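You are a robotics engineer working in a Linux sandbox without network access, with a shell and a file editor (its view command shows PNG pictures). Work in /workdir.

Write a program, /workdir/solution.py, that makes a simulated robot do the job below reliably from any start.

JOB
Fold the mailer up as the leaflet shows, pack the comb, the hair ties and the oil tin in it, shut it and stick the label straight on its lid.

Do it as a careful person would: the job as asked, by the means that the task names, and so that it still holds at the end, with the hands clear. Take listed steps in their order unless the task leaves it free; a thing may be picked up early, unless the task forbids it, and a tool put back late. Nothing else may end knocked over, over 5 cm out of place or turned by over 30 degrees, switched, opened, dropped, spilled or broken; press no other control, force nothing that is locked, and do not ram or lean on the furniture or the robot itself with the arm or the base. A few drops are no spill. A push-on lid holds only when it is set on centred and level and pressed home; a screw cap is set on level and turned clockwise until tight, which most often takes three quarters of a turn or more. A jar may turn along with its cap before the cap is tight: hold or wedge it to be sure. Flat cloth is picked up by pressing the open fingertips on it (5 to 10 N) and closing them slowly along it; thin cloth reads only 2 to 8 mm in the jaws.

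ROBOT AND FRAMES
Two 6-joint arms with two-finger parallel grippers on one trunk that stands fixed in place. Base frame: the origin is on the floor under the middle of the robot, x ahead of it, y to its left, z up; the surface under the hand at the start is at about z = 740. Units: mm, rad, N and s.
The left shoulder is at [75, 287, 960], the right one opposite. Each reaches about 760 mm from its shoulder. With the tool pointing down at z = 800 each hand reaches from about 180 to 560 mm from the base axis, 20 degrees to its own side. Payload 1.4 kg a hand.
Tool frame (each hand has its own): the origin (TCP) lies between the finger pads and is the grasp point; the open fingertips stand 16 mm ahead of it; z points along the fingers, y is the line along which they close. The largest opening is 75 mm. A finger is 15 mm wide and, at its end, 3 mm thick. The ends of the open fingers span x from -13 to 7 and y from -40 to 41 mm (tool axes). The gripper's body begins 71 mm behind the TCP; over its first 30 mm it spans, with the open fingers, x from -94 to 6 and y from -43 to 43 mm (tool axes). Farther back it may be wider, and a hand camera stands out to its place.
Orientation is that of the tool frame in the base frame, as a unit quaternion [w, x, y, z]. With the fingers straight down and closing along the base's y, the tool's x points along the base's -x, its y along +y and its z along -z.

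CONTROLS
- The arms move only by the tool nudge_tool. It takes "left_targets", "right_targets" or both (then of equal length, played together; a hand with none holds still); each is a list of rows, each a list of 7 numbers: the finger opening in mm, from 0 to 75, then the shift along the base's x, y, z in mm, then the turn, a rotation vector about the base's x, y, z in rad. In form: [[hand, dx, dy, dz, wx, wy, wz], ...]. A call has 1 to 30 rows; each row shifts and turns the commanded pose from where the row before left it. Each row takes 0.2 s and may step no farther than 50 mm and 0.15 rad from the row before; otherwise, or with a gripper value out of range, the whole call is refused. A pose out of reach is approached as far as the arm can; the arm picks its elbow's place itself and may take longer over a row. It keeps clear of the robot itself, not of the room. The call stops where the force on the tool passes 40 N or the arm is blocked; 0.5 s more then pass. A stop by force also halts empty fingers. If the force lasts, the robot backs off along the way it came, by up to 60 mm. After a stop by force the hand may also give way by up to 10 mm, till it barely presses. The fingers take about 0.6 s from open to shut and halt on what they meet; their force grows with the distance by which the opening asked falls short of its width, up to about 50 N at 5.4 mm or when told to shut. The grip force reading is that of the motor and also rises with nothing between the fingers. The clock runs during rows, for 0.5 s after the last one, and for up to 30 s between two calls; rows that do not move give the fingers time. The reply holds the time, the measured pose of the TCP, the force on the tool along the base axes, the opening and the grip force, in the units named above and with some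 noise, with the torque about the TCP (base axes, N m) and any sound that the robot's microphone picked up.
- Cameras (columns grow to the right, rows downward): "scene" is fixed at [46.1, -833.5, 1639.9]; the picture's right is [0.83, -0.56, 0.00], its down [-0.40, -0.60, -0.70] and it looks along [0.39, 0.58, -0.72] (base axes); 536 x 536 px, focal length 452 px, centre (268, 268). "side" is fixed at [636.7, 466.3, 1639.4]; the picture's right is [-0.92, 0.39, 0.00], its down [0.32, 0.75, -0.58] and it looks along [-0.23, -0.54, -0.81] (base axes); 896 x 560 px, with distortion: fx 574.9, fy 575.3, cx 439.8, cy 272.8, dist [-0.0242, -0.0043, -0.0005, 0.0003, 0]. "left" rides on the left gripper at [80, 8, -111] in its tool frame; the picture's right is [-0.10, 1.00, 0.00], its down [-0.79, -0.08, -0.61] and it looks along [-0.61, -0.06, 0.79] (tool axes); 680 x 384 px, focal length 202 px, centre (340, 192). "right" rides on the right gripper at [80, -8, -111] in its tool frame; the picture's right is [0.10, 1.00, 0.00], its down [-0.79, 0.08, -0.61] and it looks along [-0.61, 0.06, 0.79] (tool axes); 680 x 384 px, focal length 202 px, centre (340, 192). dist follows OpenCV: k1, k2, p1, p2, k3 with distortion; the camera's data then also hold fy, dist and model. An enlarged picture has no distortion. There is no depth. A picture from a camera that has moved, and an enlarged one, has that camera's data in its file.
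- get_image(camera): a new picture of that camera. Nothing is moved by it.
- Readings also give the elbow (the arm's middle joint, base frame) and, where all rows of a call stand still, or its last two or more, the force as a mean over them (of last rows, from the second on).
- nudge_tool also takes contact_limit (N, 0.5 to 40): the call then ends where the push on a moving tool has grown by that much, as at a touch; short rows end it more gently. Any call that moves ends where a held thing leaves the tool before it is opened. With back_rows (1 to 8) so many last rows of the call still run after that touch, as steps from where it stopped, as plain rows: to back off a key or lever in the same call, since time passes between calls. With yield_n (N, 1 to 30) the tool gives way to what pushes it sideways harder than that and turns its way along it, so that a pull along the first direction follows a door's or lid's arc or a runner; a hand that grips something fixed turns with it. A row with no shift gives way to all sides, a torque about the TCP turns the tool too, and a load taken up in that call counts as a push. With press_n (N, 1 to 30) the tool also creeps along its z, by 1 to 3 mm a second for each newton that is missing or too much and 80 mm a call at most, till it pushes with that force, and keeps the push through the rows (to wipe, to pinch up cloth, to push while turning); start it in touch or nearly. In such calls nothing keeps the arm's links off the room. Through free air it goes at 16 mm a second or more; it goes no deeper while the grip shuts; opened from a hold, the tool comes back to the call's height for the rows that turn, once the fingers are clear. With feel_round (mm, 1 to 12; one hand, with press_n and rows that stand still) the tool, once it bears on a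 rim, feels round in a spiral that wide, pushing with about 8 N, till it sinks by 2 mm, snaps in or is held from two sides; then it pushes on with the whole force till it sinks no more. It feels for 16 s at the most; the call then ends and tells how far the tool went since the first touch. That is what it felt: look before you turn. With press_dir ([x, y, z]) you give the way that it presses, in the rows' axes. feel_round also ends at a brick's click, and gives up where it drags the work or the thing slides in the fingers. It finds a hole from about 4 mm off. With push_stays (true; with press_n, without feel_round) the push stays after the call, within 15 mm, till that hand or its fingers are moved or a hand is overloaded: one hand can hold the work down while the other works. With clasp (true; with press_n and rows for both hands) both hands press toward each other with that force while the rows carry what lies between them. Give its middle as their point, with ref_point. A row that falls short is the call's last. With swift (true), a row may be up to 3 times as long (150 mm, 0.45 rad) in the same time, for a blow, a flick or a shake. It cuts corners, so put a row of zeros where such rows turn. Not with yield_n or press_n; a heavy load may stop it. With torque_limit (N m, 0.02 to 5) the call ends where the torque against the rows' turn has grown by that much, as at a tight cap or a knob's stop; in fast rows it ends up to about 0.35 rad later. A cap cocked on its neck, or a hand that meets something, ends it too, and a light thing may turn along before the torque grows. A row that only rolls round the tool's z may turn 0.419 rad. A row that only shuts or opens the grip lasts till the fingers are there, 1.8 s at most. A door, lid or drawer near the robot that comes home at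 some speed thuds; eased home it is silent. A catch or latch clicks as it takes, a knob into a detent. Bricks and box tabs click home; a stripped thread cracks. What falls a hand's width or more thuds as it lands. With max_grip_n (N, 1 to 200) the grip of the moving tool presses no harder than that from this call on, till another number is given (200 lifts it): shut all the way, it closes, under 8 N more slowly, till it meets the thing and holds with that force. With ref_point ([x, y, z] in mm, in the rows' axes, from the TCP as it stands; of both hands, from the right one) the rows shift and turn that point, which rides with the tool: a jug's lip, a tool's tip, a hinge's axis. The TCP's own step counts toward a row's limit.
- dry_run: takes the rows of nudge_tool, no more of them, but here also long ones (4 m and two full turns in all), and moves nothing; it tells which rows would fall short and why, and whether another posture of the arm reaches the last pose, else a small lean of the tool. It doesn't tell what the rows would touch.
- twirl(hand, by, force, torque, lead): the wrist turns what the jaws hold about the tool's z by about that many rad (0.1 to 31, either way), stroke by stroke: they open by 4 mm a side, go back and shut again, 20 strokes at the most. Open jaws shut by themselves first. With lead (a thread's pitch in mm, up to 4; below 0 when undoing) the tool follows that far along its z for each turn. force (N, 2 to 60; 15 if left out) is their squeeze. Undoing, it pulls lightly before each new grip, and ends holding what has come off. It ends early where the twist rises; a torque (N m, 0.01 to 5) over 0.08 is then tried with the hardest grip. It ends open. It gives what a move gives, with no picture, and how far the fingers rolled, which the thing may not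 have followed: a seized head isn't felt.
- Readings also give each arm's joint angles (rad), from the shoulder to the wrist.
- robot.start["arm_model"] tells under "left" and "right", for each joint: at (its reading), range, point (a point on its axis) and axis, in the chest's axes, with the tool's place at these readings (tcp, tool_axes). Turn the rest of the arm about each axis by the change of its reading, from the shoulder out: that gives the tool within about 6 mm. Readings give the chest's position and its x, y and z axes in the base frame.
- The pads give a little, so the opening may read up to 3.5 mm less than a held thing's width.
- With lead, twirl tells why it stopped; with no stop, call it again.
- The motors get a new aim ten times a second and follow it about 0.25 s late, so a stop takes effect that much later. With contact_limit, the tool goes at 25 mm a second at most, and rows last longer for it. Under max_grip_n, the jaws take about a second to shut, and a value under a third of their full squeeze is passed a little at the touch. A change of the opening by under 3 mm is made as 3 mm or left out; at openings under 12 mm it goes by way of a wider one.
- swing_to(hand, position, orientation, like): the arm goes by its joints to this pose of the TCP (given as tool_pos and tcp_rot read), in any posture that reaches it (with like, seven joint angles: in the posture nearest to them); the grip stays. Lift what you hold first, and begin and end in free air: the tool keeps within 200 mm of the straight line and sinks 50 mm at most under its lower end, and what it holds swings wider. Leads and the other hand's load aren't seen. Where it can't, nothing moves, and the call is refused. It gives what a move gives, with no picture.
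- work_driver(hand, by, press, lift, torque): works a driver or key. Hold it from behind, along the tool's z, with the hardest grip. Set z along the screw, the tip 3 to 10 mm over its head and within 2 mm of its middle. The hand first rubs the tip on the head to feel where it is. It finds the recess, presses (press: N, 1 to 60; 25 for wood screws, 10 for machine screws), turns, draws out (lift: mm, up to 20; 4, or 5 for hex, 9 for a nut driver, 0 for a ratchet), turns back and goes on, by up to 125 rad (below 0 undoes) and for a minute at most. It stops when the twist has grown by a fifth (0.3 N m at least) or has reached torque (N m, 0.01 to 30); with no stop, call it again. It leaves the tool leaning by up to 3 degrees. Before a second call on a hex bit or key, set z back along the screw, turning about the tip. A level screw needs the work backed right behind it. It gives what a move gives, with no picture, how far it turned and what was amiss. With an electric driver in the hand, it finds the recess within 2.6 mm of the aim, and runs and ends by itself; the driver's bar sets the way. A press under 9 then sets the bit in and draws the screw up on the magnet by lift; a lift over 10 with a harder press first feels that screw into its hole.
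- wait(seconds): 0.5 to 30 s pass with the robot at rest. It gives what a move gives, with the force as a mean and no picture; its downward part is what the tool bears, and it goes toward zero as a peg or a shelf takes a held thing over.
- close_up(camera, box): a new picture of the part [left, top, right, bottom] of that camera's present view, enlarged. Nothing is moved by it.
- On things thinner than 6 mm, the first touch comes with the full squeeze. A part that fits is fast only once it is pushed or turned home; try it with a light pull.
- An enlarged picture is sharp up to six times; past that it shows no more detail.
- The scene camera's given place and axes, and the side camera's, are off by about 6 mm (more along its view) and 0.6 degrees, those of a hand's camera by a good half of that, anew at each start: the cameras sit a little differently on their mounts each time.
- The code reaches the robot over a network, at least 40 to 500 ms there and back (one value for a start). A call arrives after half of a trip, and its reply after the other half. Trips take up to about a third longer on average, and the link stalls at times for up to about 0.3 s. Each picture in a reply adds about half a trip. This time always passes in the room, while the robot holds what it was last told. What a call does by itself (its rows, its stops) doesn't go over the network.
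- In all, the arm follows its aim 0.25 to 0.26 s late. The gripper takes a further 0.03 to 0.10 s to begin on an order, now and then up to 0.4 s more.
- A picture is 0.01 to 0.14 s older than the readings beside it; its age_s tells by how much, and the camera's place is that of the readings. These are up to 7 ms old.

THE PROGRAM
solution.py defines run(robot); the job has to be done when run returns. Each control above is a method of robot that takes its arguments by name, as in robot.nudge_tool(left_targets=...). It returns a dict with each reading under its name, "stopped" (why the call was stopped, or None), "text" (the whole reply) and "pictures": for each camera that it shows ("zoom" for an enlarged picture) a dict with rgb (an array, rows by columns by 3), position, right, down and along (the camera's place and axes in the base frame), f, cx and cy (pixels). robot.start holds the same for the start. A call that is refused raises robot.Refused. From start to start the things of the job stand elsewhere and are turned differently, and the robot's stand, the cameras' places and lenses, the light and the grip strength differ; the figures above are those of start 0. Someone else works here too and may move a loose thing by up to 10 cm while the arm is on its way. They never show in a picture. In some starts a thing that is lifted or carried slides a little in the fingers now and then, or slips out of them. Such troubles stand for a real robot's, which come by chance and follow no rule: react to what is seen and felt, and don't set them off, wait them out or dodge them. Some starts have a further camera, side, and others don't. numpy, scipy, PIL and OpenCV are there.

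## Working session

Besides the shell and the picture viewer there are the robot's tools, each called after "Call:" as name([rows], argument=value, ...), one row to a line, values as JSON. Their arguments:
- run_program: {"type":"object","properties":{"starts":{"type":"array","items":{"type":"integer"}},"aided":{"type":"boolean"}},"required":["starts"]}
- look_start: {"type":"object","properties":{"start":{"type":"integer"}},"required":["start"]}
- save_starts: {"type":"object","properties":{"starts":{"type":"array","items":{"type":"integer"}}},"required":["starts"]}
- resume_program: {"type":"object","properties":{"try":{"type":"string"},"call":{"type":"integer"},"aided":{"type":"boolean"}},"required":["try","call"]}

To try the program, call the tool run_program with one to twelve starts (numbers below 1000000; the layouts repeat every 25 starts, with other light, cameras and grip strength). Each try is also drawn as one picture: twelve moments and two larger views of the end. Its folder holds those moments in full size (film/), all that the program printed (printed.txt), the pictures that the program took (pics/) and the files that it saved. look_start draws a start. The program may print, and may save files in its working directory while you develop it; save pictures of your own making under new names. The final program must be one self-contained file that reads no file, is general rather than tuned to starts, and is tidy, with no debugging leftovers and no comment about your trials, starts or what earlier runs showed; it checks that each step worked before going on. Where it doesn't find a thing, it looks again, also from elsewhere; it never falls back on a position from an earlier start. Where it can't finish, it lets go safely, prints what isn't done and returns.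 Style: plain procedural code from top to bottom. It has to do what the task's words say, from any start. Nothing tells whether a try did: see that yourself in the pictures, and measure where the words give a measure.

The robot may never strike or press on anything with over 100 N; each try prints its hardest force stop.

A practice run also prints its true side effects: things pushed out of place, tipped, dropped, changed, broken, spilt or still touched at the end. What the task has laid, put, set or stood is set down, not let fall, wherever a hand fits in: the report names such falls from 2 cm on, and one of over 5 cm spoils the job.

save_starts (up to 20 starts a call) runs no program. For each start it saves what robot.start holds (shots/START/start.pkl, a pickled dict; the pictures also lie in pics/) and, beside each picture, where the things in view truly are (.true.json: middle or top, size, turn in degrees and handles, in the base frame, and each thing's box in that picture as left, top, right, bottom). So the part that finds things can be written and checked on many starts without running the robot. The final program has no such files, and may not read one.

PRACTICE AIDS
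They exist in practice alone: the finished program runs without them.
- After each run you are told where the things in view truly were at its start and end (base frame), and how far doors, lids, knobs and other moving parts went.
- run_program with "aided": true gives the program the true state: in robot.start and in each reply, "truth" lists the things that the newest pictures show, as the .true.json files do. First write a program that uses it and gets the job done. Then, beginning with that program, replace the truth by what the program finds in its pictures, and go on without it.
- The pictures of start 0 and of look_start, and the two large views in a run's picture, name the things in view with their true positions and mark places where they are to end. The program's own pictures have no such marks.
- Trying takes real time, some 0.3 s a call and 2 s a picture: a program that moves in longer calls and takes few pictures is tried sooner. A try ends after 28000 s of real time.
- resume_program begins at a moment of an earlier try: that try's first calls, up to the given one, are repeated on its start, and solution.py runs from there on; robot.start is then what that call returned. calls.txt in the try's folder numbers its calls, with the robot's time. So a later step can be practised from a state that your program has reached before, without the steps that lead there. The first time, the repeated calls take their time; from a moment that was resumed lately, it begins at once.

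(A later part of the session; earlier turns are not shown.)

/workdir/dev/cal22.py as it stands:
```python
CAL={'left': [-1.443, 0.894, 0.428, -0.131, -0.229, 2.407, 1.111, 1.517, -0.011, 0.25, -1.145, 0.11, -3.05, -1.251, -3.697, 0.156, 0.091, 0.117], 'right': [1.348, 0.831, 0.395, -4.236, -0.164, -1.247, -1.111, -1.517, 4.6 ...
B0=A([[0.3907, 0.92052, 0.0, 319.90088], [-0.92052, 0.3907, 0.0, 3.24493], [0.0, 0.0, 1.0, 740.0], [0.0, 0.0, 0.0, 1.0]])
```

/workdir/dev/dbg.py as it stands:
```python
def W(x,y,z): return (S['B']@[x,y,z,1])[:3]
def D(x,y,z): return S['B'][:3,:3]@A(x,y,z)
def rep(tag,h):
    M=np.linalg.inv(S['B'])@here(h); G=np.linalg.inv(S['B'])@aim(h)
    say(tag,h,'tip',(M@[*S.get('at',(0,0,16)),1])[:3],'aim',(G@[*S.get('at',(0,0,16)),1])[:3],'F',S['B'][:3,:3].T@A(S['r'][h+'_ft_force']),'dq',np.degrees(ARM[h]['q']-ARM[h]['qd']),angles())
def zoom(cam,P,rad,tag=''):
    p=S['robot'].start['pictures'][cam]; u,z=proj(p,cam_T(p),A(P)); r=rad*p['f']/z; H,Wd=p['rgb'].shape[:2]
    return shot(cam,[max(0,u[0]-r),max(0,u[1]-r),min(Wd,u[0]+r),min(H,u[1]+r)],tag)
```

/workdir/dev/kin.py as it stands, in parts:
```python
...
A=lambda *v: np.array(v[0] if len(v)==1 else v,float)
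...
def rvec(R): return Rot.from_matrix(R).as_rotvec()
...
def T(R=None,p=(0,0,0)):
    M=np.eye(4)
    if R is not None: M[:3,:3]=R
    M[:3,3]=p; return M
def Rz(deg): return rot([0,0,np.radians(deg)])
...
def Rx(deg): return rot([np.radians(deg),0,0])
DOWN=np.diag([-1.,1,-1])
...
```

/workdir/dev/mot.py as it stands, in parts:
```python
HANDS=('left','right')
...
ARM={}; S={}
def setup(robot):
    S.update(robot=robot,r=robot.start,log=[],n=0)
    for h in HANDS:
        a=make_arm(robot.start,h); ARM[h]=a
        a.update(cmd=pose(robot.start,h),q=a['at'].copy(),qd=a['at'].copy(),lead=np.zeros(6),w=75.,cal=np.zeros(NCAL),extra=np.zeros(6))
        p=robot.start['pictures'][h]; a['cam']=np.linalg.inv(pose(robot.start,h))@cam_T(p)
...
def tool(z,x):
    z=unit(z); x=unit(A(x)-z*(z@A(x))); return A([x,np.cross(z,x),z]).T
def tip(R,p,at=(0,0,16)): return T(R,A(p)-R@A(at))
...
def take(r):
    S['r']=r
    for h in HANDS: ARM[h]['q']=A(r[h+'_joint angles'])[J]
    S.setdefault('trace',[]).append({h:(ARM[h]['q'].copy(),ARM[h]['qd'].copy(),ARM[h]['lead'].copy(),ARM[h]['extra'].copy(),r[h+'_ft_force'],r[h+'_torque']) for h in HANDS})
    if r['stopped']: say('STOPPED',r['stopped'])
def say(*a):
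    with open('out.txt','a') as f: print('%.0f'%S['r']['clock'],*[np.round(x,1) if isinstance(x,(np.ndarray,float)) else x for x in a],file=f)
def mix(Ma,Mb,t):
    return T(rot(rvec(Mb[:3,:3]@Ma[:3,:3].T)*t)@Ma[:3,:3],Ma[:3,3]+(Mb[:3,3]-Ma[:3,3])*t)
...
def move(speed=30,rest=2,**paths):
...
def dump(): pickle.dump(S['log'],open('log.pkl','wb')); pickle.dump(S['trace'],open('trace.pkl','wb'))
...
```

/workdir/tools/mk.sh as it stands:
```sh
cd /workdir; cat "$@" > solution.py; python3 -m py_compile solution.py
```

Call:
run_program(starts=[22], aided=true)

```text
start 22: the program ran to its end; ended at 80 s after 45 calls; force stops 1, the hardest at 40 N; side effects: kit box is still touched; picture: runs/013_start22/film.png
truly, at the start (base frame, mm): mailer middle [313.0, -4.0, 741.0], turned -68.0 degrees; comb middle [619.0, 320.0, 748.0], turned 14.0 degrees; mailer inside top [317.0, -2.0, 743.0], turned -68.0 degrees; hair ties middle [435.0, 397.0, 748.0], turned 43.0 degrees; oil tin middle [360.0, 240.0, 749.0], turned -49.0 degrees; label middle [412.0, -304.0, 815.0], turned -96.0 degrees; mailer front wall middle [228.0, -37.0, 741.0], turned to 0.0 degrees (shut 90.0, open 0.0); mailer left inner wall middle [239.0, 184.0, 741.0], turned to 0.0 degrees (shut 90.0, open 0.0); mailer left back ear middle [352.0, 142.0, 741.0], turned to 0.0 degrees (shut 90.0, open 0.0); mailer left wall top middle [252.0, 152.0, 741.0], turned to 0.0 degrees (shut 90.0, open 0.0); mailer right front ear middle [274.0, -149.0, 741.0], turned to -0.0 degrees (shut 90.0, open 0.0); mailer left outer wall middle [265.0, 118.0, 741.0], turned to -0.0 degrees (shut 90.0, open 0.0); mailer left front ear middle [185.0, 76.0, 741.0], turned to -0.0 degrees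 (shut 90.0, open 0.0); mailer right outer wall middle [362.0, -125.0, 741.0], turned to -0.0 degrees (shut 90.0, open 0.0); mailer left lid wing middle [442.0, 167.0, 741.0], turned to 0.0 degrees (shut 90.0, open 0.0); mailer back wall middle [399.0, 30.0, 741.0], turned to -0.0 degrees (shut 90.0, open 0.0)
truly, at the end (base frame, mm): mailer middle [313.0, -4.0, 741.0], turned -68.0 degrees; comb middle [619.0, 320.0, 748.0], turned 14.0 degrees; mailer inside top [317.0, -2.0, 743.0], turned -68.0 degrees; hair ties middle [435.0, 397.0, 748.0], turned 43.0 degrees; oil tin middle [360.0, 240.0, 749.0], turned -49.0 degrees; label middle [412.0, -304.0, 815.0], turned -96.0 degrees; mailer right back ear middle [442.0, -83.0, 742.0], turned to 1.0 degrees (shut 90.0, open 0.0); mailer back wall middle [398.0, 30.0, 741.0], turned to 0.0 degrees (shut 90.0, open 0.0); mailer right wall top middle [375.0, -159.0, 742.0], turned to -0.0 degrees (shut 90.0, open 0.0); mailer right outer wall middle [362.0, -125.0, 742.0], turned to 0.0 degrees (shut 90.0, open 0.0); mailer right inner wall middle [388.0, -191.0, 742.0], turned to -0.0 degrees (shut 90.0, open 0.0); mailer right lid wing middle [523.0, -40.0, 742.0], turned to 0.0 degrees (shut 90.0, open 0.0); mailer front wall middle [228.0, -37.0, 741.0], turned to 0.0 degrees (shut 90.0, open 0.0); mailer left outer wall middle [265.0, 118.0, 742.0], turned to 0.0 degrees (shut 90.0, open 0.0); mailer left back ear middle [352.0, 142.0, 742.0], turned to 0.0 degrees (shut 90.0, open 0.0); mailer left wall top middle [251.0, 151.0, 742.0], turned to -0.0 degrees (shut 90.0, open 0.0)
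truly, parts that move: mailer front wall turns from 90 (shut) to 0 (open) degrees: 0 at the start, 0 to 0 on the way, 0 at the end; mailer left inner wall turns from 90 (shut) to 0 (open) degrees: 0 at the start, 0 to 0 on the way, 0 at the end; mailer left back ear turns from 90 (shut) to 0 (open) degrees: 0 at the start, 0 to 0 on the way, 0 at the end; mailer left wall top turns from 90 (shut) to 0 (open) degrees: 0 at the start, 0 to 0 on the way, -0 at the end; mailer right front ear turns from 90 (shut) to 0 (open) degrees: -0 at the start, -0 to -0 on the way, -0 at the end; mailer left outer wall turns from 90 (shut) to 0 (open) degrees: -0 at the start, -0 to -0 on the way, 0 at the end; mailer left front ear turns from 90 (shut) to 0 (open) degrees: -0 at the start, -0 to -0 on the way, -0 at the end; mailer right outer wall turns from 90 (shut) to 0 (open) degrees: -0 at the start, -0 to -0 on the way, 0 at the end
```

```bash
cd /workdir; d=$(ls -d runs/* | tail -1); cat $d/out.txt
```

```text
8 hold left tip [-18.4  17.3   0.9] aim [-20.1  20.1 -20. ] F [-0.8  0.4 13.4] dq [ 0.4 -2.5 -0.9  3.4 -0.   0.2] {}
8 variant 40 15
10 above right tip [161.9  84.5  18.3] aim [160.  85.  20.] F [-0.8  0.4  0.5] dq [-0.1  0.4 -0.3  0.2  0.5  0.1] {}
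12 down right tip [157.7  84.   -0.2] aim [158.   84.9  -5. ] F [2.  2.9 7.3] dq [ 0.1 -0.3 -0.6  1.2  0.2  0.1] {}
15 push right tip [146.6  85.1   0.1] aim [121.9  84.9  -2. ] F [ 5.5  3.1 -0.8] dq [-1.6 -0.2 -0.5  1.2  3.5 -1.3] {}
16 lift right tip [146.9  85.2   1. ] aim [122.  85.   2.] F [ 4.2 -1.8 -1.2] dq [-1.6  0.2 -0.5  0.9  3.6 -1.3] {'right back ear': 0.2}
18 lift right tip [147.   85.5   5.1] aim [123.  85.   6.] F [ 3.1 -0.  -1.2] dq [-1.5  0.1 -0.4  0.7  3.6 -1.3] {'right back ear': 4.5}
20 lift right tip [147.   85.    7.1] aim [125.  85.  10.] F [ 3.1 -0.7 -2. ] dq [-1.3  0.4 -0.3  0.5  3.6 -1. ] {'right back ear': 7.1}
22 lift right tip [147.4  85.5  10.2] aim [130.  85.  15.] F [ 3.1 -0.2 -2.1] dq [-0.8  0.6 -0.4  0.1  3.4 -0.8] {'right back ear': 10.2}
23 bend right tip [147.   85.4  10.7] aim [130.  85.  20.] F [ 2.1 -0.6 -2. ] dq [-0.8  1.  -0.1 -0.6  3.3 -0.8] {'right back ear': 10.5}
25 free right tip [155.6  85.1  12.1] aim [155.  85.  20.] F [-1.3 -0.5 -1.3] dq [ 0.2  0.9  0.1 -0.9  0.6  0.1] {}
29 bend right tip [128.6  83.7   9.8] aim [119.9  84.9  25. ] F [-0.1  0.  -1.4] dq [-0.9  1.3  1.1 -2.   0.3 -1.2] {'right back ear': 0.3}
31 free right tip [166.   81.6  10.3] aim [155.  85.  25.] F [-1.4 -3.3 -0.8] dq [-1.2  1.3  1.1 -1.5  0.3 -1. ] {'right back ear': 0.3}
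37 bend right tip [147.1  80.8   4.2] aim [109.9  84.9  30. ] F [ 4.4  0.3 -1.7] dq [-3.4  2.1  1.9 -2.4  2.6 -3.1] {'right back ear': 3.5}
39 free right tip [175.3  82.5   7.3] aim [155.  85.  30.] F [-0.9 -3.1 -0.3] dq [-2.2  2.4  0.8 -2.1  0.4 -2.1] {'right back ear': 1.3}
45 bend right tip [147.1  82.3   4.1] aim [99.9 84.9 35. ] F [ 4.9  1.4 -2. ] dq [-4.5  2.8  1.8 -2.6  2.7 -4.5] {'right back ear': 4.8}
47 free right tip [184.5  82.7   7. ] aim [155.  85.  35.] F [-0.9 -3.  -0.4] dq [-3.3  3.3  0.4 -2.3  0.4 -3.4] {'right back ear': 1.3}
54 bend right tip [146.9  84.7   1. ] aim [89.9 84.9 35. ] F [ 5.3  1.1 -1.3] dq [-5.4  3.   2.  -3.1  3.2 -5.4] {'right back ear': 1.2}
56 free right tip [188.9  84.9   7.3] aim [155.  85.  35.] F [-0.5 -4.   0.5] dq [-3.8  3.7 -0.5 -1.9  0.4 -3.8] {'right back ear': 1.0}
58 STOPPED stopped in row 3 (right hand): the force on the tool passed its limit at 40 N (the readings are from after the stop); the commanded pose is now the measured one
63 bend right tip [111.2  90.6  34.5] aim [80. 85. 30.] F [-0.5 -0.1 -1.4] dq [-3.7 -0.3 -0.5  1.1  0.1 -3.3] {'right back ear': 1.0}
66 free right tip [189.   93.3  41.7] aim [155.  85.  30.] F [-0.4 -2.4  0. ] dq [-3.9  0.3 -3.6  2.8  0.4 -3.4] {'right back ear': 1.0}
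73 bend right tip [102.7  88.7  26.7] aim [70. 85. 25.] F [ 0.6 -2.7 -0.9] dq [-3.7 -0.3  0.2  0.9  0.4 -3.4] {'right back ear': 1.0}
76 free right tip [188.3  90.4  32.1] aim [155.  85.  25.] F [-1.4 -2.  -0.3] dq [-3.6  0.5 -2.8  2.4  0.8 -3.3] {'right back ear': 1.0}
```

```bash
cd /workdir; d=$(ls -d runs/* | tail -1); python3 tools/mont.py view/a.png 3 400 $d/film/0[2-7]*.png; python3 - <<'E'
s=open('dev/mot.py').read()
s=s.replace("    if r['stopped']: say('STOPPED',r['stopped'])","""    if r['stopped']: say('STOPPED',r['stopped'])
    x=[l for l in r['text'].split('\\n') if not l.startswith(('clock','left_','right_','chest','left joints','right joints','truth'))]
    if x: say('TEXT',x)""")
open('dev/mot.py','w').write(s)
E
cat > dev/e7.py <<'E'
def run(robot):
    setup(robot); S['B']=B0
    for h in HANDS: ARM[h]['cal']=A(CAL[h]); ARM[h]['w']=0
    def dry(h,G):
        c=ARM[h]['cmd']; d=G[:3,3]-c[:3,3]; v=rvec(G[:3,:3]@c[:3,:3].T); n=30
        r=robot.dry_run(**{h+'_targets':[[0,*(d/n),*(v/n)]]*n}); say(d/n,r['text'][:500],[k for k in r if k!='text'])
    move(left=T(DOWN,(350,100,850)),right=T(DOWN,(350,-200,850)),rest=4)
    dry('right',T(DOWN,(350,100,850)))
    move(left=T(Rz(-90)@DOWN,(350,100,850)),right=T(Rz(90)@DOWN,(350,-200,850)),rest=4)
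    dry('right',T(Rz(90)@DOWN,(350,100,850)))
    move(left=T(Rx(-30)@DOWN,(350,100,850)),right=T(Rx(30)@DOWN,(350,-200,850)),rest=4)
    dry('right',T(Rx(30)@DOWN,(350,100,850)))
    move(left=T(DOWN,(350,100,850)),right=T(DOWN,(350,-200,850)),rest=4)
    dry('right',T(DOWN,(50,-200,850)))
    dry('right',T(DOWN,(350,-200,550)))
    move(right=T(DOWN,(350,60,850)),speed=20); rep('near','right')
    move(right=T(DOWN,(350,-200,850)),speed=20); rep('back','right')
    move(right=T(DOWN,(350,-120,770)),speed=20); rep('low','right')
    move(right=T(DOWN,(350,-120,725)),speed=8); rep('press','right')
    move(right=T(DOWN,(350,-120,725)),speed=8); rep('press','right')
    move(right=T(DOWN,(350,-120,800)),speed=8); rep('up','right')
    dump()
E
sh tools/mk.sh dev/kin.py dev/vis0.py dev/mot.py dev/cal22.py dev/dbg.py dev/e7.py
```

```text
(no output)
```

View /workdir/view/a.png

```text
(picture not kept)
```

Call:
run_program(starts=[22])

```text
start 22: the program ran to its end; ended at 31 s after 15 calls; force stops 0; side effects: none; picture: runs/014_start22/film.png
truly, at the start (base frame, mm): mailer middle [313.0, -4.0, 741.0], turned -68.0 degrees; comb middle [619.0, 320.0, 748.0], turned 14.0 degrees; mailer inside top [317.0, -2.0, 743.0], turned -68.0 degrees; hair ties middle [435.0, 397.0, 748.0], turned 43.0 degrees; oil tin middle [360.0, 240.0, 749.0], turned -49.0 degrees; label middle [412.0, -304.0, 815.0], turned -96.0 degrees; mailer front wall middle [228.0, -37.0, 741.0], turned to 0.0 degrees (shut 90.0, open 0.0); mailer left inner wall middle [239.0, 184.0, 741.0], turned to 0.0 degrees (shut 90.0, open 0.0); mailer left back ear middle [352.0, 142.0, 741.0], turned to 0.0 degrees (shut 90.0, open 0.0); mailer left wall top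 middle [252.0, 152.0, 741.0], turned to 0.0 degrees (shut 90.0, open 0.0); mailer right front ear middle [274.0, -149.0, 741.0], turned to -0.0 degrees (shut 90.0, open 0.0); mailer left outer wall middle [265.0, 118.0, 741.0], turned to -0.0 degrees (shut 90.0, open 0.0); mailer left front ear middle [185.0, 76.0, 741.0], turned to -0.0 degrees (shut 90.0, open 0.0); mailer right outer wall middle [362.0, -125.0, 741.0], turned to -0.0 degrees (shut 90.0, open 0.0); mailer left lid wing middle [442.0, 167.0, 741.0], turned to 0.0 degrees (shut 90.0, open 0.0); mailer back wall middle [399.0, 30.0, 741.0], turned to -0.0 degrees (shut 90.0, open 0.0)
truly, at the end (base frame, mm): mailer middle [313.0, -4.0, 741.0], turned -68.0 degrees; comb middle [619.0, 320.0, 748.0], turned 14.0 degrees; mailer inside top [317.0, -2.0, 743.0], turned -68.0 degrees; hair ties middle [435.0, 397.0, 748.0], turned 43.0 degrees; oil tin middle [360.0, 240.0, 749.0], turned -49.0 degrees; label middle [412.0, -304.0, 815.0], turned -96.0 degrees; mailer right inner wall middle [388.0, -191.0, 741.0], turned to 0.0 degrees (shut 90.0, open 0.0); mailer right wall top middle [375.0, -159.0, 741.0], turned to 0.0 degrees (shut 90.0, open 0.0); mailer left back ear middle [352.0, 142.0, 741.0], turned to 0.0 degrees (shut 90.0, open 0.0); mailer right front ear middle [274.0, -149.0, 741.0], turned to -0.0 degrees (shut 90.0, open 0.0); mailer right outer wall middle [362.0, -125.0, 741.0], turned to -0.0 degrees (shut 90.0, open 0.0); mailer back wall middle [399.0, 30.0, 741.0], turned to -0.0 degrees (shut 90.0, open 0.0); label feeder middle [454.0, -308.0, 777.0], turned -96.0 degrees; mailer left outer wall middle [265.0, 118.0, 741.0], turned to -0.0 degrees (shut 90.0, open 0.0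); mailer left wall top middle [252.0, 152.0, 741.0], turned to 0.0 degrees (shut 90.0, open 0.0); mailer left lid wing middle [442.0, 167.0, 741.0], turned to 0.0 degrees (shut 90.0, open 0.0)
truly, parts that move: mailer front wall turns from 90 (shut) to 0 (open) degrees: 0 at the start, 0 to 0 on the way, 0 at the end; mailer left inner wall turns from 90 (shut) to 0 (open) degrees: 0 at the start, 0 to 0 on the way, 0 at the end; mailer left back ear turns from 90 (shut) to 0 (open) degrees: 0 at the start, 0 to 0 on the way, 0 at the end; mailer left wall top turns from 90 (shut) to 0 (open) degrees: 0 at the start, 0 to 0 on the way, 0 at the end; mailer right front ear turns from 90 (shut) to 0 (open) degrees: -0 at the start, -0 to -0 on the way, -0 at the end; mailer left outer wall turns from 90 (shut) to 0 (open) degrees: -0 at the start, -0 to -0 on the way, -0 at the end; mailer left front ear turns from 90 (shut) to 0 (open) degrees: -0 at the start, -0 to -0 on the way, -0 at the end; mailer right outer wall turns from 90 (shut) to 0 (open) degrees: -0 at the start, -0 to -0 on the way, -0 at the end
```

```bash
cd /workdir; d=$(ls -d runs/* | tail -1); cat $d/out.txt
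```

```text
3 [ 0.4 10.4  0.2] right hand would fall short: row 15, 16, 17, 18, 19, 20, 21, 22, 23, 24, 25, 26, 27, 28, 29, 30 (row 15: the arm would meet the other arm; short by 11.0 mm and 0.0 rad; no clear posture reaches the last pose from here) ['stopped', 'right hand would fall short', 'pictures']
8 [ 0.3 10.3 -0.1] right hand would fall short: row 7, 8, 9, 10, 11, 12, 13, 14, 15, 16, 17, 18, 19, 20, 21, 22, 23, 24, 25, 26, 27, 28, 29, 30 (row 7: the arm would meet the other arm; short by 11.0 mm and 0.0 rad; no clear posture reaches the last pose from here) ['stopped', 'right hand would fall short', 'pictures']
12 [ 0.2 10.2 -0.2] every row is in reach ['stopped', 'every row is in reach', 'pictures']
15 [-9.7  0.3  0. ] right hand would fall short: row 18, 19, 20, 21, 22, 23, 24, 25, 26, 27, 28, 29, 30 (row 18: the arm would meet the robot's body; short by 5.0 mm and 0.0 rad; no clear posture reaches the last pose from here) ['stopped', 'right hand would fall short', 'pictures']
15 [  0.3   0.3 -10. ] every row is in reach ['stopped', 'every row is in reach', 'pictures']
18 TEXT ['right hand out of reach, approached as far as the arm can: row 8 (row 8: the arm would meet the other arm; short by 7.0 mm and 0.0 rad)']
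18 near right tip [67.9  3.1 93.9] aim [-40.5  49.9  94. ] F [ 1.5 -4.  -0.6] dq [-11.2 -20.3  36.4 -15.8  -0.2 -11.3] {}
22 back right tip [311.8 -96.7  97.4] aim [198.9 -51.7  94. ] F [ 0.8  2.7 -0.9] dq [-20.1  -2.8   3.2  -0.7   0.3 -20. ] {}
24 low right tip [234.9 -58.5  21. ] aim [125.2 -20.4  14. ] F [ 0.6 -0.7  3.9] dq [-17.5  -6.8  10.2  -4.    0.5 -17.2] {}
27 press right tip [236.7 -61.2  16.6] aim [125.3 -20.6 -31. ] F [-4.3 -8.  36.8] dq [-17.4 -12.7   9.5   3.1   1.5 -16.5] {}
28 press right tip [236.7 -61.6  16. ] aim [125.3 -20.6 -31. ] F [-4.2 -9.  37.4] dq [-17.4 -12.6   9.5   3.1   1.6 -16.3] {}
31 up right tip [234.1 -63.3  50.3] aim [125.1 -20.5  44. ] F [-0.9  0.8 -1.5] dq [-17.7  -7.3  10.6  -3.3   0.1 -17.2] {}
```

```bash
cd /workdir
cat > dev/e5.py <<'E'
def run(robot):
    setup(robot); S['B']=B0
    for h in HANDS: ARM[h]['cal']=A(CAL[h]); ARM[h]['w']=0
    Rl=tool(D(0.6,0.2,-1),D(0,-1,0))
    tilt=8
    R=tool(D(-np.sin(np.radians(tilt)),0,-np.cos(np.radians(tilt))),D(0,-1,0))
    P=lambda x,z: tip(R,W(x+2,85,z))
    move(left=tip(Rl,W(-20,0,40)),right=P(160,50),rest=4)
    move(speed=10,left=tip(Rl,W(-20,0,8))); move(speed=5,left=tip(Rl,W(-20,0,-18))); rep('hold','left')
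    move(speed=10,right=P(158,15))
    move(speed=8,right=P(156,-4)); rep('down','right')
    move(speed=4,right=P(124,-2)); rep('push','right')
    for x,z in ((124,6),(124,14),(122,22),(118,30),(112,30)):
        move(speed=2,right=P(x,z)); rep('lift','right')
    for x,z in ((108,32),(98,35),(88,35),(78,30),(68,25),(60,15)):
        move(speed=5,right=P(x,z)); rep('bend','right')
        move(speed=10,right=P(150,z)); rep('free','right')
        zoom('scene',W(120,90,20),90)
        move(speed=10,right=P(150,10));  move(speed=10,right=P(125,14))
    move(speed=10,right=P(150,10))
    for k in range(3): take(robot.wait(seconds=10)); rep('wait','right')
    dump()
E
sh tools/mk.sh dev/kin.py dev/vis0.py dev/mot.py dev/cal22.py dev/dbg.py dev/e5.py
```

```text
(no output)
```

Call:
run_program(starts=[22], aided=true)

```text
start 22: the program ran to its end; ended at 110 s after 45 calls; force stops 0; side effects: none; picture: runs/015_start22/film.png
truly, at the start (base frame, mm): mailer middle [313.0, -4.0, 741.0], turned -68.0 degrees; comb middle [619.0, 320.0, 748.0], turned 14.0 degrees; mailer inside top [317.0, -2.0, 743.0], turned -68.0 degrees; hair ties middle [435.0, 397.0, 748.0], turned 43.0 degrees; oil tin middle [360.0, 240.0, 749.0], turned -49.0 degrees; label middle [412.0, -304.0, 815.0], turned -96.0 degrees; mailer front wall middle [228.0, -37.0, 741.0], turned to 0.0 degrees (shut 90.0, open 0.0); mailer left inner wall middle [239.0, 184.0, 741.0], turned to 0.0 degrees (shut 90.0, open 0.0); mailer left back ear middle [352.0, 142.0, 741.0], turned to 0.0 degrees (shut 90.0, open 0.0); mailer left wall top middle [252.0, 152.0, 741.0], turned to 0.0 degrees (shut 90.0, open 0.0); mailer right front ear middle [274.0, -149.0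, 741.0], turned to -0.0 degrees (shut 90.0, open 0.0); mailer left outer wall middle [265.0, 118.0, 741.0], turned to -0.0 degrees (shut 90.0, open 0.0); mailer left front ear middle [185.0, 76.0, 741.0], turned to -0.0 degrees (shut 90.0, open 0.0); mailer right outer wall middle [362.0, -125.0, 741.0], turned to -0.0 degrees (shut 90.0, open 0.0); mailer left lid wing middle [442.0, 167.0, 741.0], turned to 0.0 degrees (shut 90.0, open 0.0); mailer back wall middle [399.0, 30.0, 741.0], turned to -0.0 degrees (shut 90.0, open 0.0)
truly, at the end (base frame, mm): mailer middle [302.0, 18.0, 741.0], turned -67.0 degrees; comb middle [619.0, 320.0, 748.0], turned 14.0 degrees; mailer inside top [306.0, 20.0, 743.0], turned -67.0 degrees; hair ties middle [435.0, 397.0, 748.0], turned 43.0 degrees; oil tin middle [360.0, 240.0, 749.0], turned -49.0 degrees; label middle [412.0, -304.0, 815.0], turned -96.0 degrees; mailer right back ear middle [432.0, -58.0, 742.0], turned to 0.0 degrees (shut 90.0, open 0.0); mailer right wall top middle [367.0, -135.0, 742.0], turned to 0.0 degrees (shut 90.0, open 0.0); mailer right inner wall middle [381.0, -168.0, 742.0], turned to 0.0 degrees (shut 90.0, open 0.0); mailer right outer wall middle [353.0, -102.0, 742.0], turned to 0.0 degrees (shut 90.0, open 0.0); mailer front wall middle [218.0, -18.0, 742.0], turned to 0.0 degrees (shut 90.0, open 0.0); mailer back wall middle [386.0, 54.0, 741.0], turned to -0.0 degrees (shut 90.0, open 0.0); mailer right lid wing middle [513.0, -13.0, 742.0], turned to 0.0 degrees (shut 90.0, open 0.0); mailer left outer wall middle [251.0, 139.0, 741.0], turned to -0.0 degrees (shut 90.0, open 0.0); mailer left front ear middle [172.0, 94.0, 742.0], turned to 0.1 degrees (shut 90.0, open 0.0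); mailer left back ear middle [337.0, 165.0, 742.0], turned to 0.0 degrees (shut 90.0, open 0.0)
truly, parts that move: mailer front wall turns from 90 (shut) to 0 (open) degrees: 0 at the start, 0 to 0 on the way, 0 at the end; mailer left inner wall turns from 90 (shut) to 0 (open) degrees: 0 at the start, 0 to 0 on the way, 0 at the end; mailer left back ear turns from 90 (shut) to 0 (open) degrees: 0 at the start, 0 to 0 on the way, 0 at the end; mailer left wall top turns from 90 (shut) to 0 (open) degrees: 0 at the start, 0 to 0 on the way, 0 at the end; mailer right front ear turns from 90 (shut) to 0 (open) degrees: -0 at the start, -0 to -0 on the way, -0 at the end; mailer left outer wall turns from 90 (shut) to 0 (open) degrees: -0 at the start, -0 to -0 on the way, -0 at the end; mailer left front ear turns from 90 (shut) to 0 (open) degrees: -0 at the start, -0 to 0.1 on the way, 0.1 at the end; mailer right outer wall turns from 90 (shut) to 0 (open) degrees: -0 at the start, -0 to -0 on the way, 0 at the end
```

```bash
cd /workdir; d=$(ls -d runs/* | tail -1); cut -c1-220 $d/out.txt
```

```text
4 TEXT ["left hand out of reach, approached as far as the arm can: row 2 (row 2: the arm would meet the robot's body; short by 8.0 mm and 0.0 rad)"]
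5 TEXT ["left hand out of reach, approached as far as the arm can: row 1 (row 1: the arm would meet the robot's body; short by 4.0 mm and 0.0 rad)"]
5 hold left tip [-19.6  -0.7  33.6] aim [-20.1   0.  -18. ] F [-0.6  1.2  1. ] dq [ -0.1 -12.3  -0.8  13.1  -0.2  -0.2] {}
9 down right tip [157.9  83.7  -0.7] aim [158.   84.9  -4. ] F [ 1.6 -0.1  4.8] dq [ 0.  -0.1 -0.6  1.1 -0.  -0.1] {}
12 push right tip [124.8  86.3   0.3] aim [125.9  84.9  -2. ] F [-0.3 -2.6  0.5] dq [ 0.2 -0.1 -0.5  0.4  0.2 -0.1] {'left front ear': 0.1}
14 lift right tip [124.8  84.7   6. ] aim [126.  85.   6.] F [ 0.4 -0.1 -1.6] dq [ 0.2  0.1 -0.3  0.3  0.2 -0.1] {'left front ear': 0.1}
16 lift right tip [125.2  84.3  13.5] aim [126.  85.  14.] F [ 0.3 -0.4 -1.9] dq [ 0.2  0.1 -0.1  0.2  0.2 -0.1] {'left front ear': 0.1}
18 lift right tip [124.4  84.6  22.5] aim [124.  85.  22.] F [-0.8 -0.6 -1.8] dq [ 0.   0.1 -0.2  0.4  0.2  0.1] {'left front ear': 0.1}
20 lift right tip [120.8  85.3  30. ] aim [120.  85.  30.] F [ 0.7  0.3 -1.4] dq [-0.1  0.2 -0.4  0.3  0.2  0.2] {'left front ear': 0.1}
22 lift right tip [113.9  86.2  32.2] aim [113.9  84.9  30. ] F [-0.  -1.6 -0.2] dq [ 0.1  0.  -0.6  0.5  0.2  0.1] {'left front ear': 0.1}
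23 bend right tip [109.3  86.1  32.8] aim [109.9  84.9  32. ] F [-0.8  1.2 -2. ] dq [ 0.1  0.1 -0.4  0.2  0.2  0.3] {'left front ear': 0.1}
25 free right tip [153.5  83.1  32.1] aim [152.  85.  32.] F [-0.5  3.2 -0.9] dq [-0.1  0.1 -0.1  0.5  0.3 -0.1] {'left front ear': 0.1}
32 bend right tip [99.7 84.3 34.9] aim [99.9 84.9 35. ] F [ 0.4 -0.7 -1.8] dq [ 0.   0.  -0.   0.1  0.   0.1] {'left front ear': 0.1}
34 free right tip [153.   83.8  36.1] aim [152.  85.  35.] F [-0.6  1.2 -0.4] dq [-0.1  0.1 -0.3  0.6  0.1 -0.1] {'left front ear': 0.1}
41 bend right tip [89.2 83.4 35.2] aim [89.9 84.9 35. ] F [-0.2  0.6 -1.4] dq [ 0.1  0.2 -0.3  0.5 -0.1 -0.1] {'left front ear': 0.1}
43 free right tip [152.7  83.4  35.3] aim [152.  85.  35.] F [ 0.5  2.8 -0.2] dq [-0.1  0.2 -0.3  0.6  0.1  0.3] {'left front ear': 0.1}
50 bend right tip [79.  83.1 28.9] aim [80. 85. 30.] F [ 0.3 -0.  -0.6] dq [ 0.1 -0.2  0.7 -0.4 -0.   0.2] {'left front ear': 0.1}
53 free right tip [152.9  84.6  31.7] aim [152.  85.  30.] F [ 0.2  2.6 -0.9] dq [-0.1 -0.1 -0.2  0.4  0.1 -0. ] {'left front ear': 0.1}
60 bend right tip [69.1 84.2 25.6] aim [70. 85. 25.] F [ 0.7 -3.9  0.7] dq [ 0.1 -0.1  0.1  0.1 -0.   0.4] {'left front ear': 0.1}
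63 free right tip [154.   84.9  26.1] aim [152.  85.  25.] F [ 0.9  4.  -1.3] dq [-0.2 -0.1 -0.   0.2  0.1 -0.2] {'left front ear': 0.1}
70 bend right tip [61.4 84.  15.4] aim [62. 85. 15.] F [ 0.1 -5.3  0.5] dq [ 0.1 -0.  -0.1  0.3 -0.1  0. ] {'left front ear': 0.1}
73 free right tip [153.9  85.5  16.3] aim [152.  85.  15.] F [-0.3  3.5 -0.9] dq [-0.2  0.  -0.4  0.4  0.1  0.1] {'left front ear': 0.1}
89 wait right tip [153.   82.9   7.7] aim [152.  85.  10.] F [ 0.3 -0.8  0.7] dq [-0.1  0.3 -0.   0.2  0.1  0.1] {'left front ear': 0.1}
99 wait right tip [153.1  81.8   6.5] aim [152.  85.  10.] F [-0.5 -0.2  0.9] dq [-0.1  0.5  0.1  0.2  0.1 -0. ] {'left front ear': 0.1}
110 wait right tip [153.2  81.4   5.7] aim [152.  85.  10.] F [-0.9  0.   0.2] dq [-0.1  0.6  0.1  0.2  0.1 -0. ] {'left front ear': 0.1}
```

```bash
cd /workdir; ls . dev tools; wc -l dev/*.py
```

```text
.:
__pycache__
dev
pics
runs
shots
solution.py
start0
tools
view

dev:
cal22.py
dbg.py
e1.py
e2.py
e3.py
e4.py
e5.py
e6.py
e7.py
kin.py
mot.py
vis0.py

tools:
common.py
mk.sh
mont.py
    2 dev/cal22.py
    8 dev/dbg.py
   23 dev/e1.py
   24 dev/e2.py
   20 dev/e3.py
   27 dev/e4.py
   22 dev/e5.py
    9 dev/e6.py
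   22 dev/e7.py
   39 dev/kin.py
  107 dev/mot.py
   39 dev/vis0.py
  342 total
```

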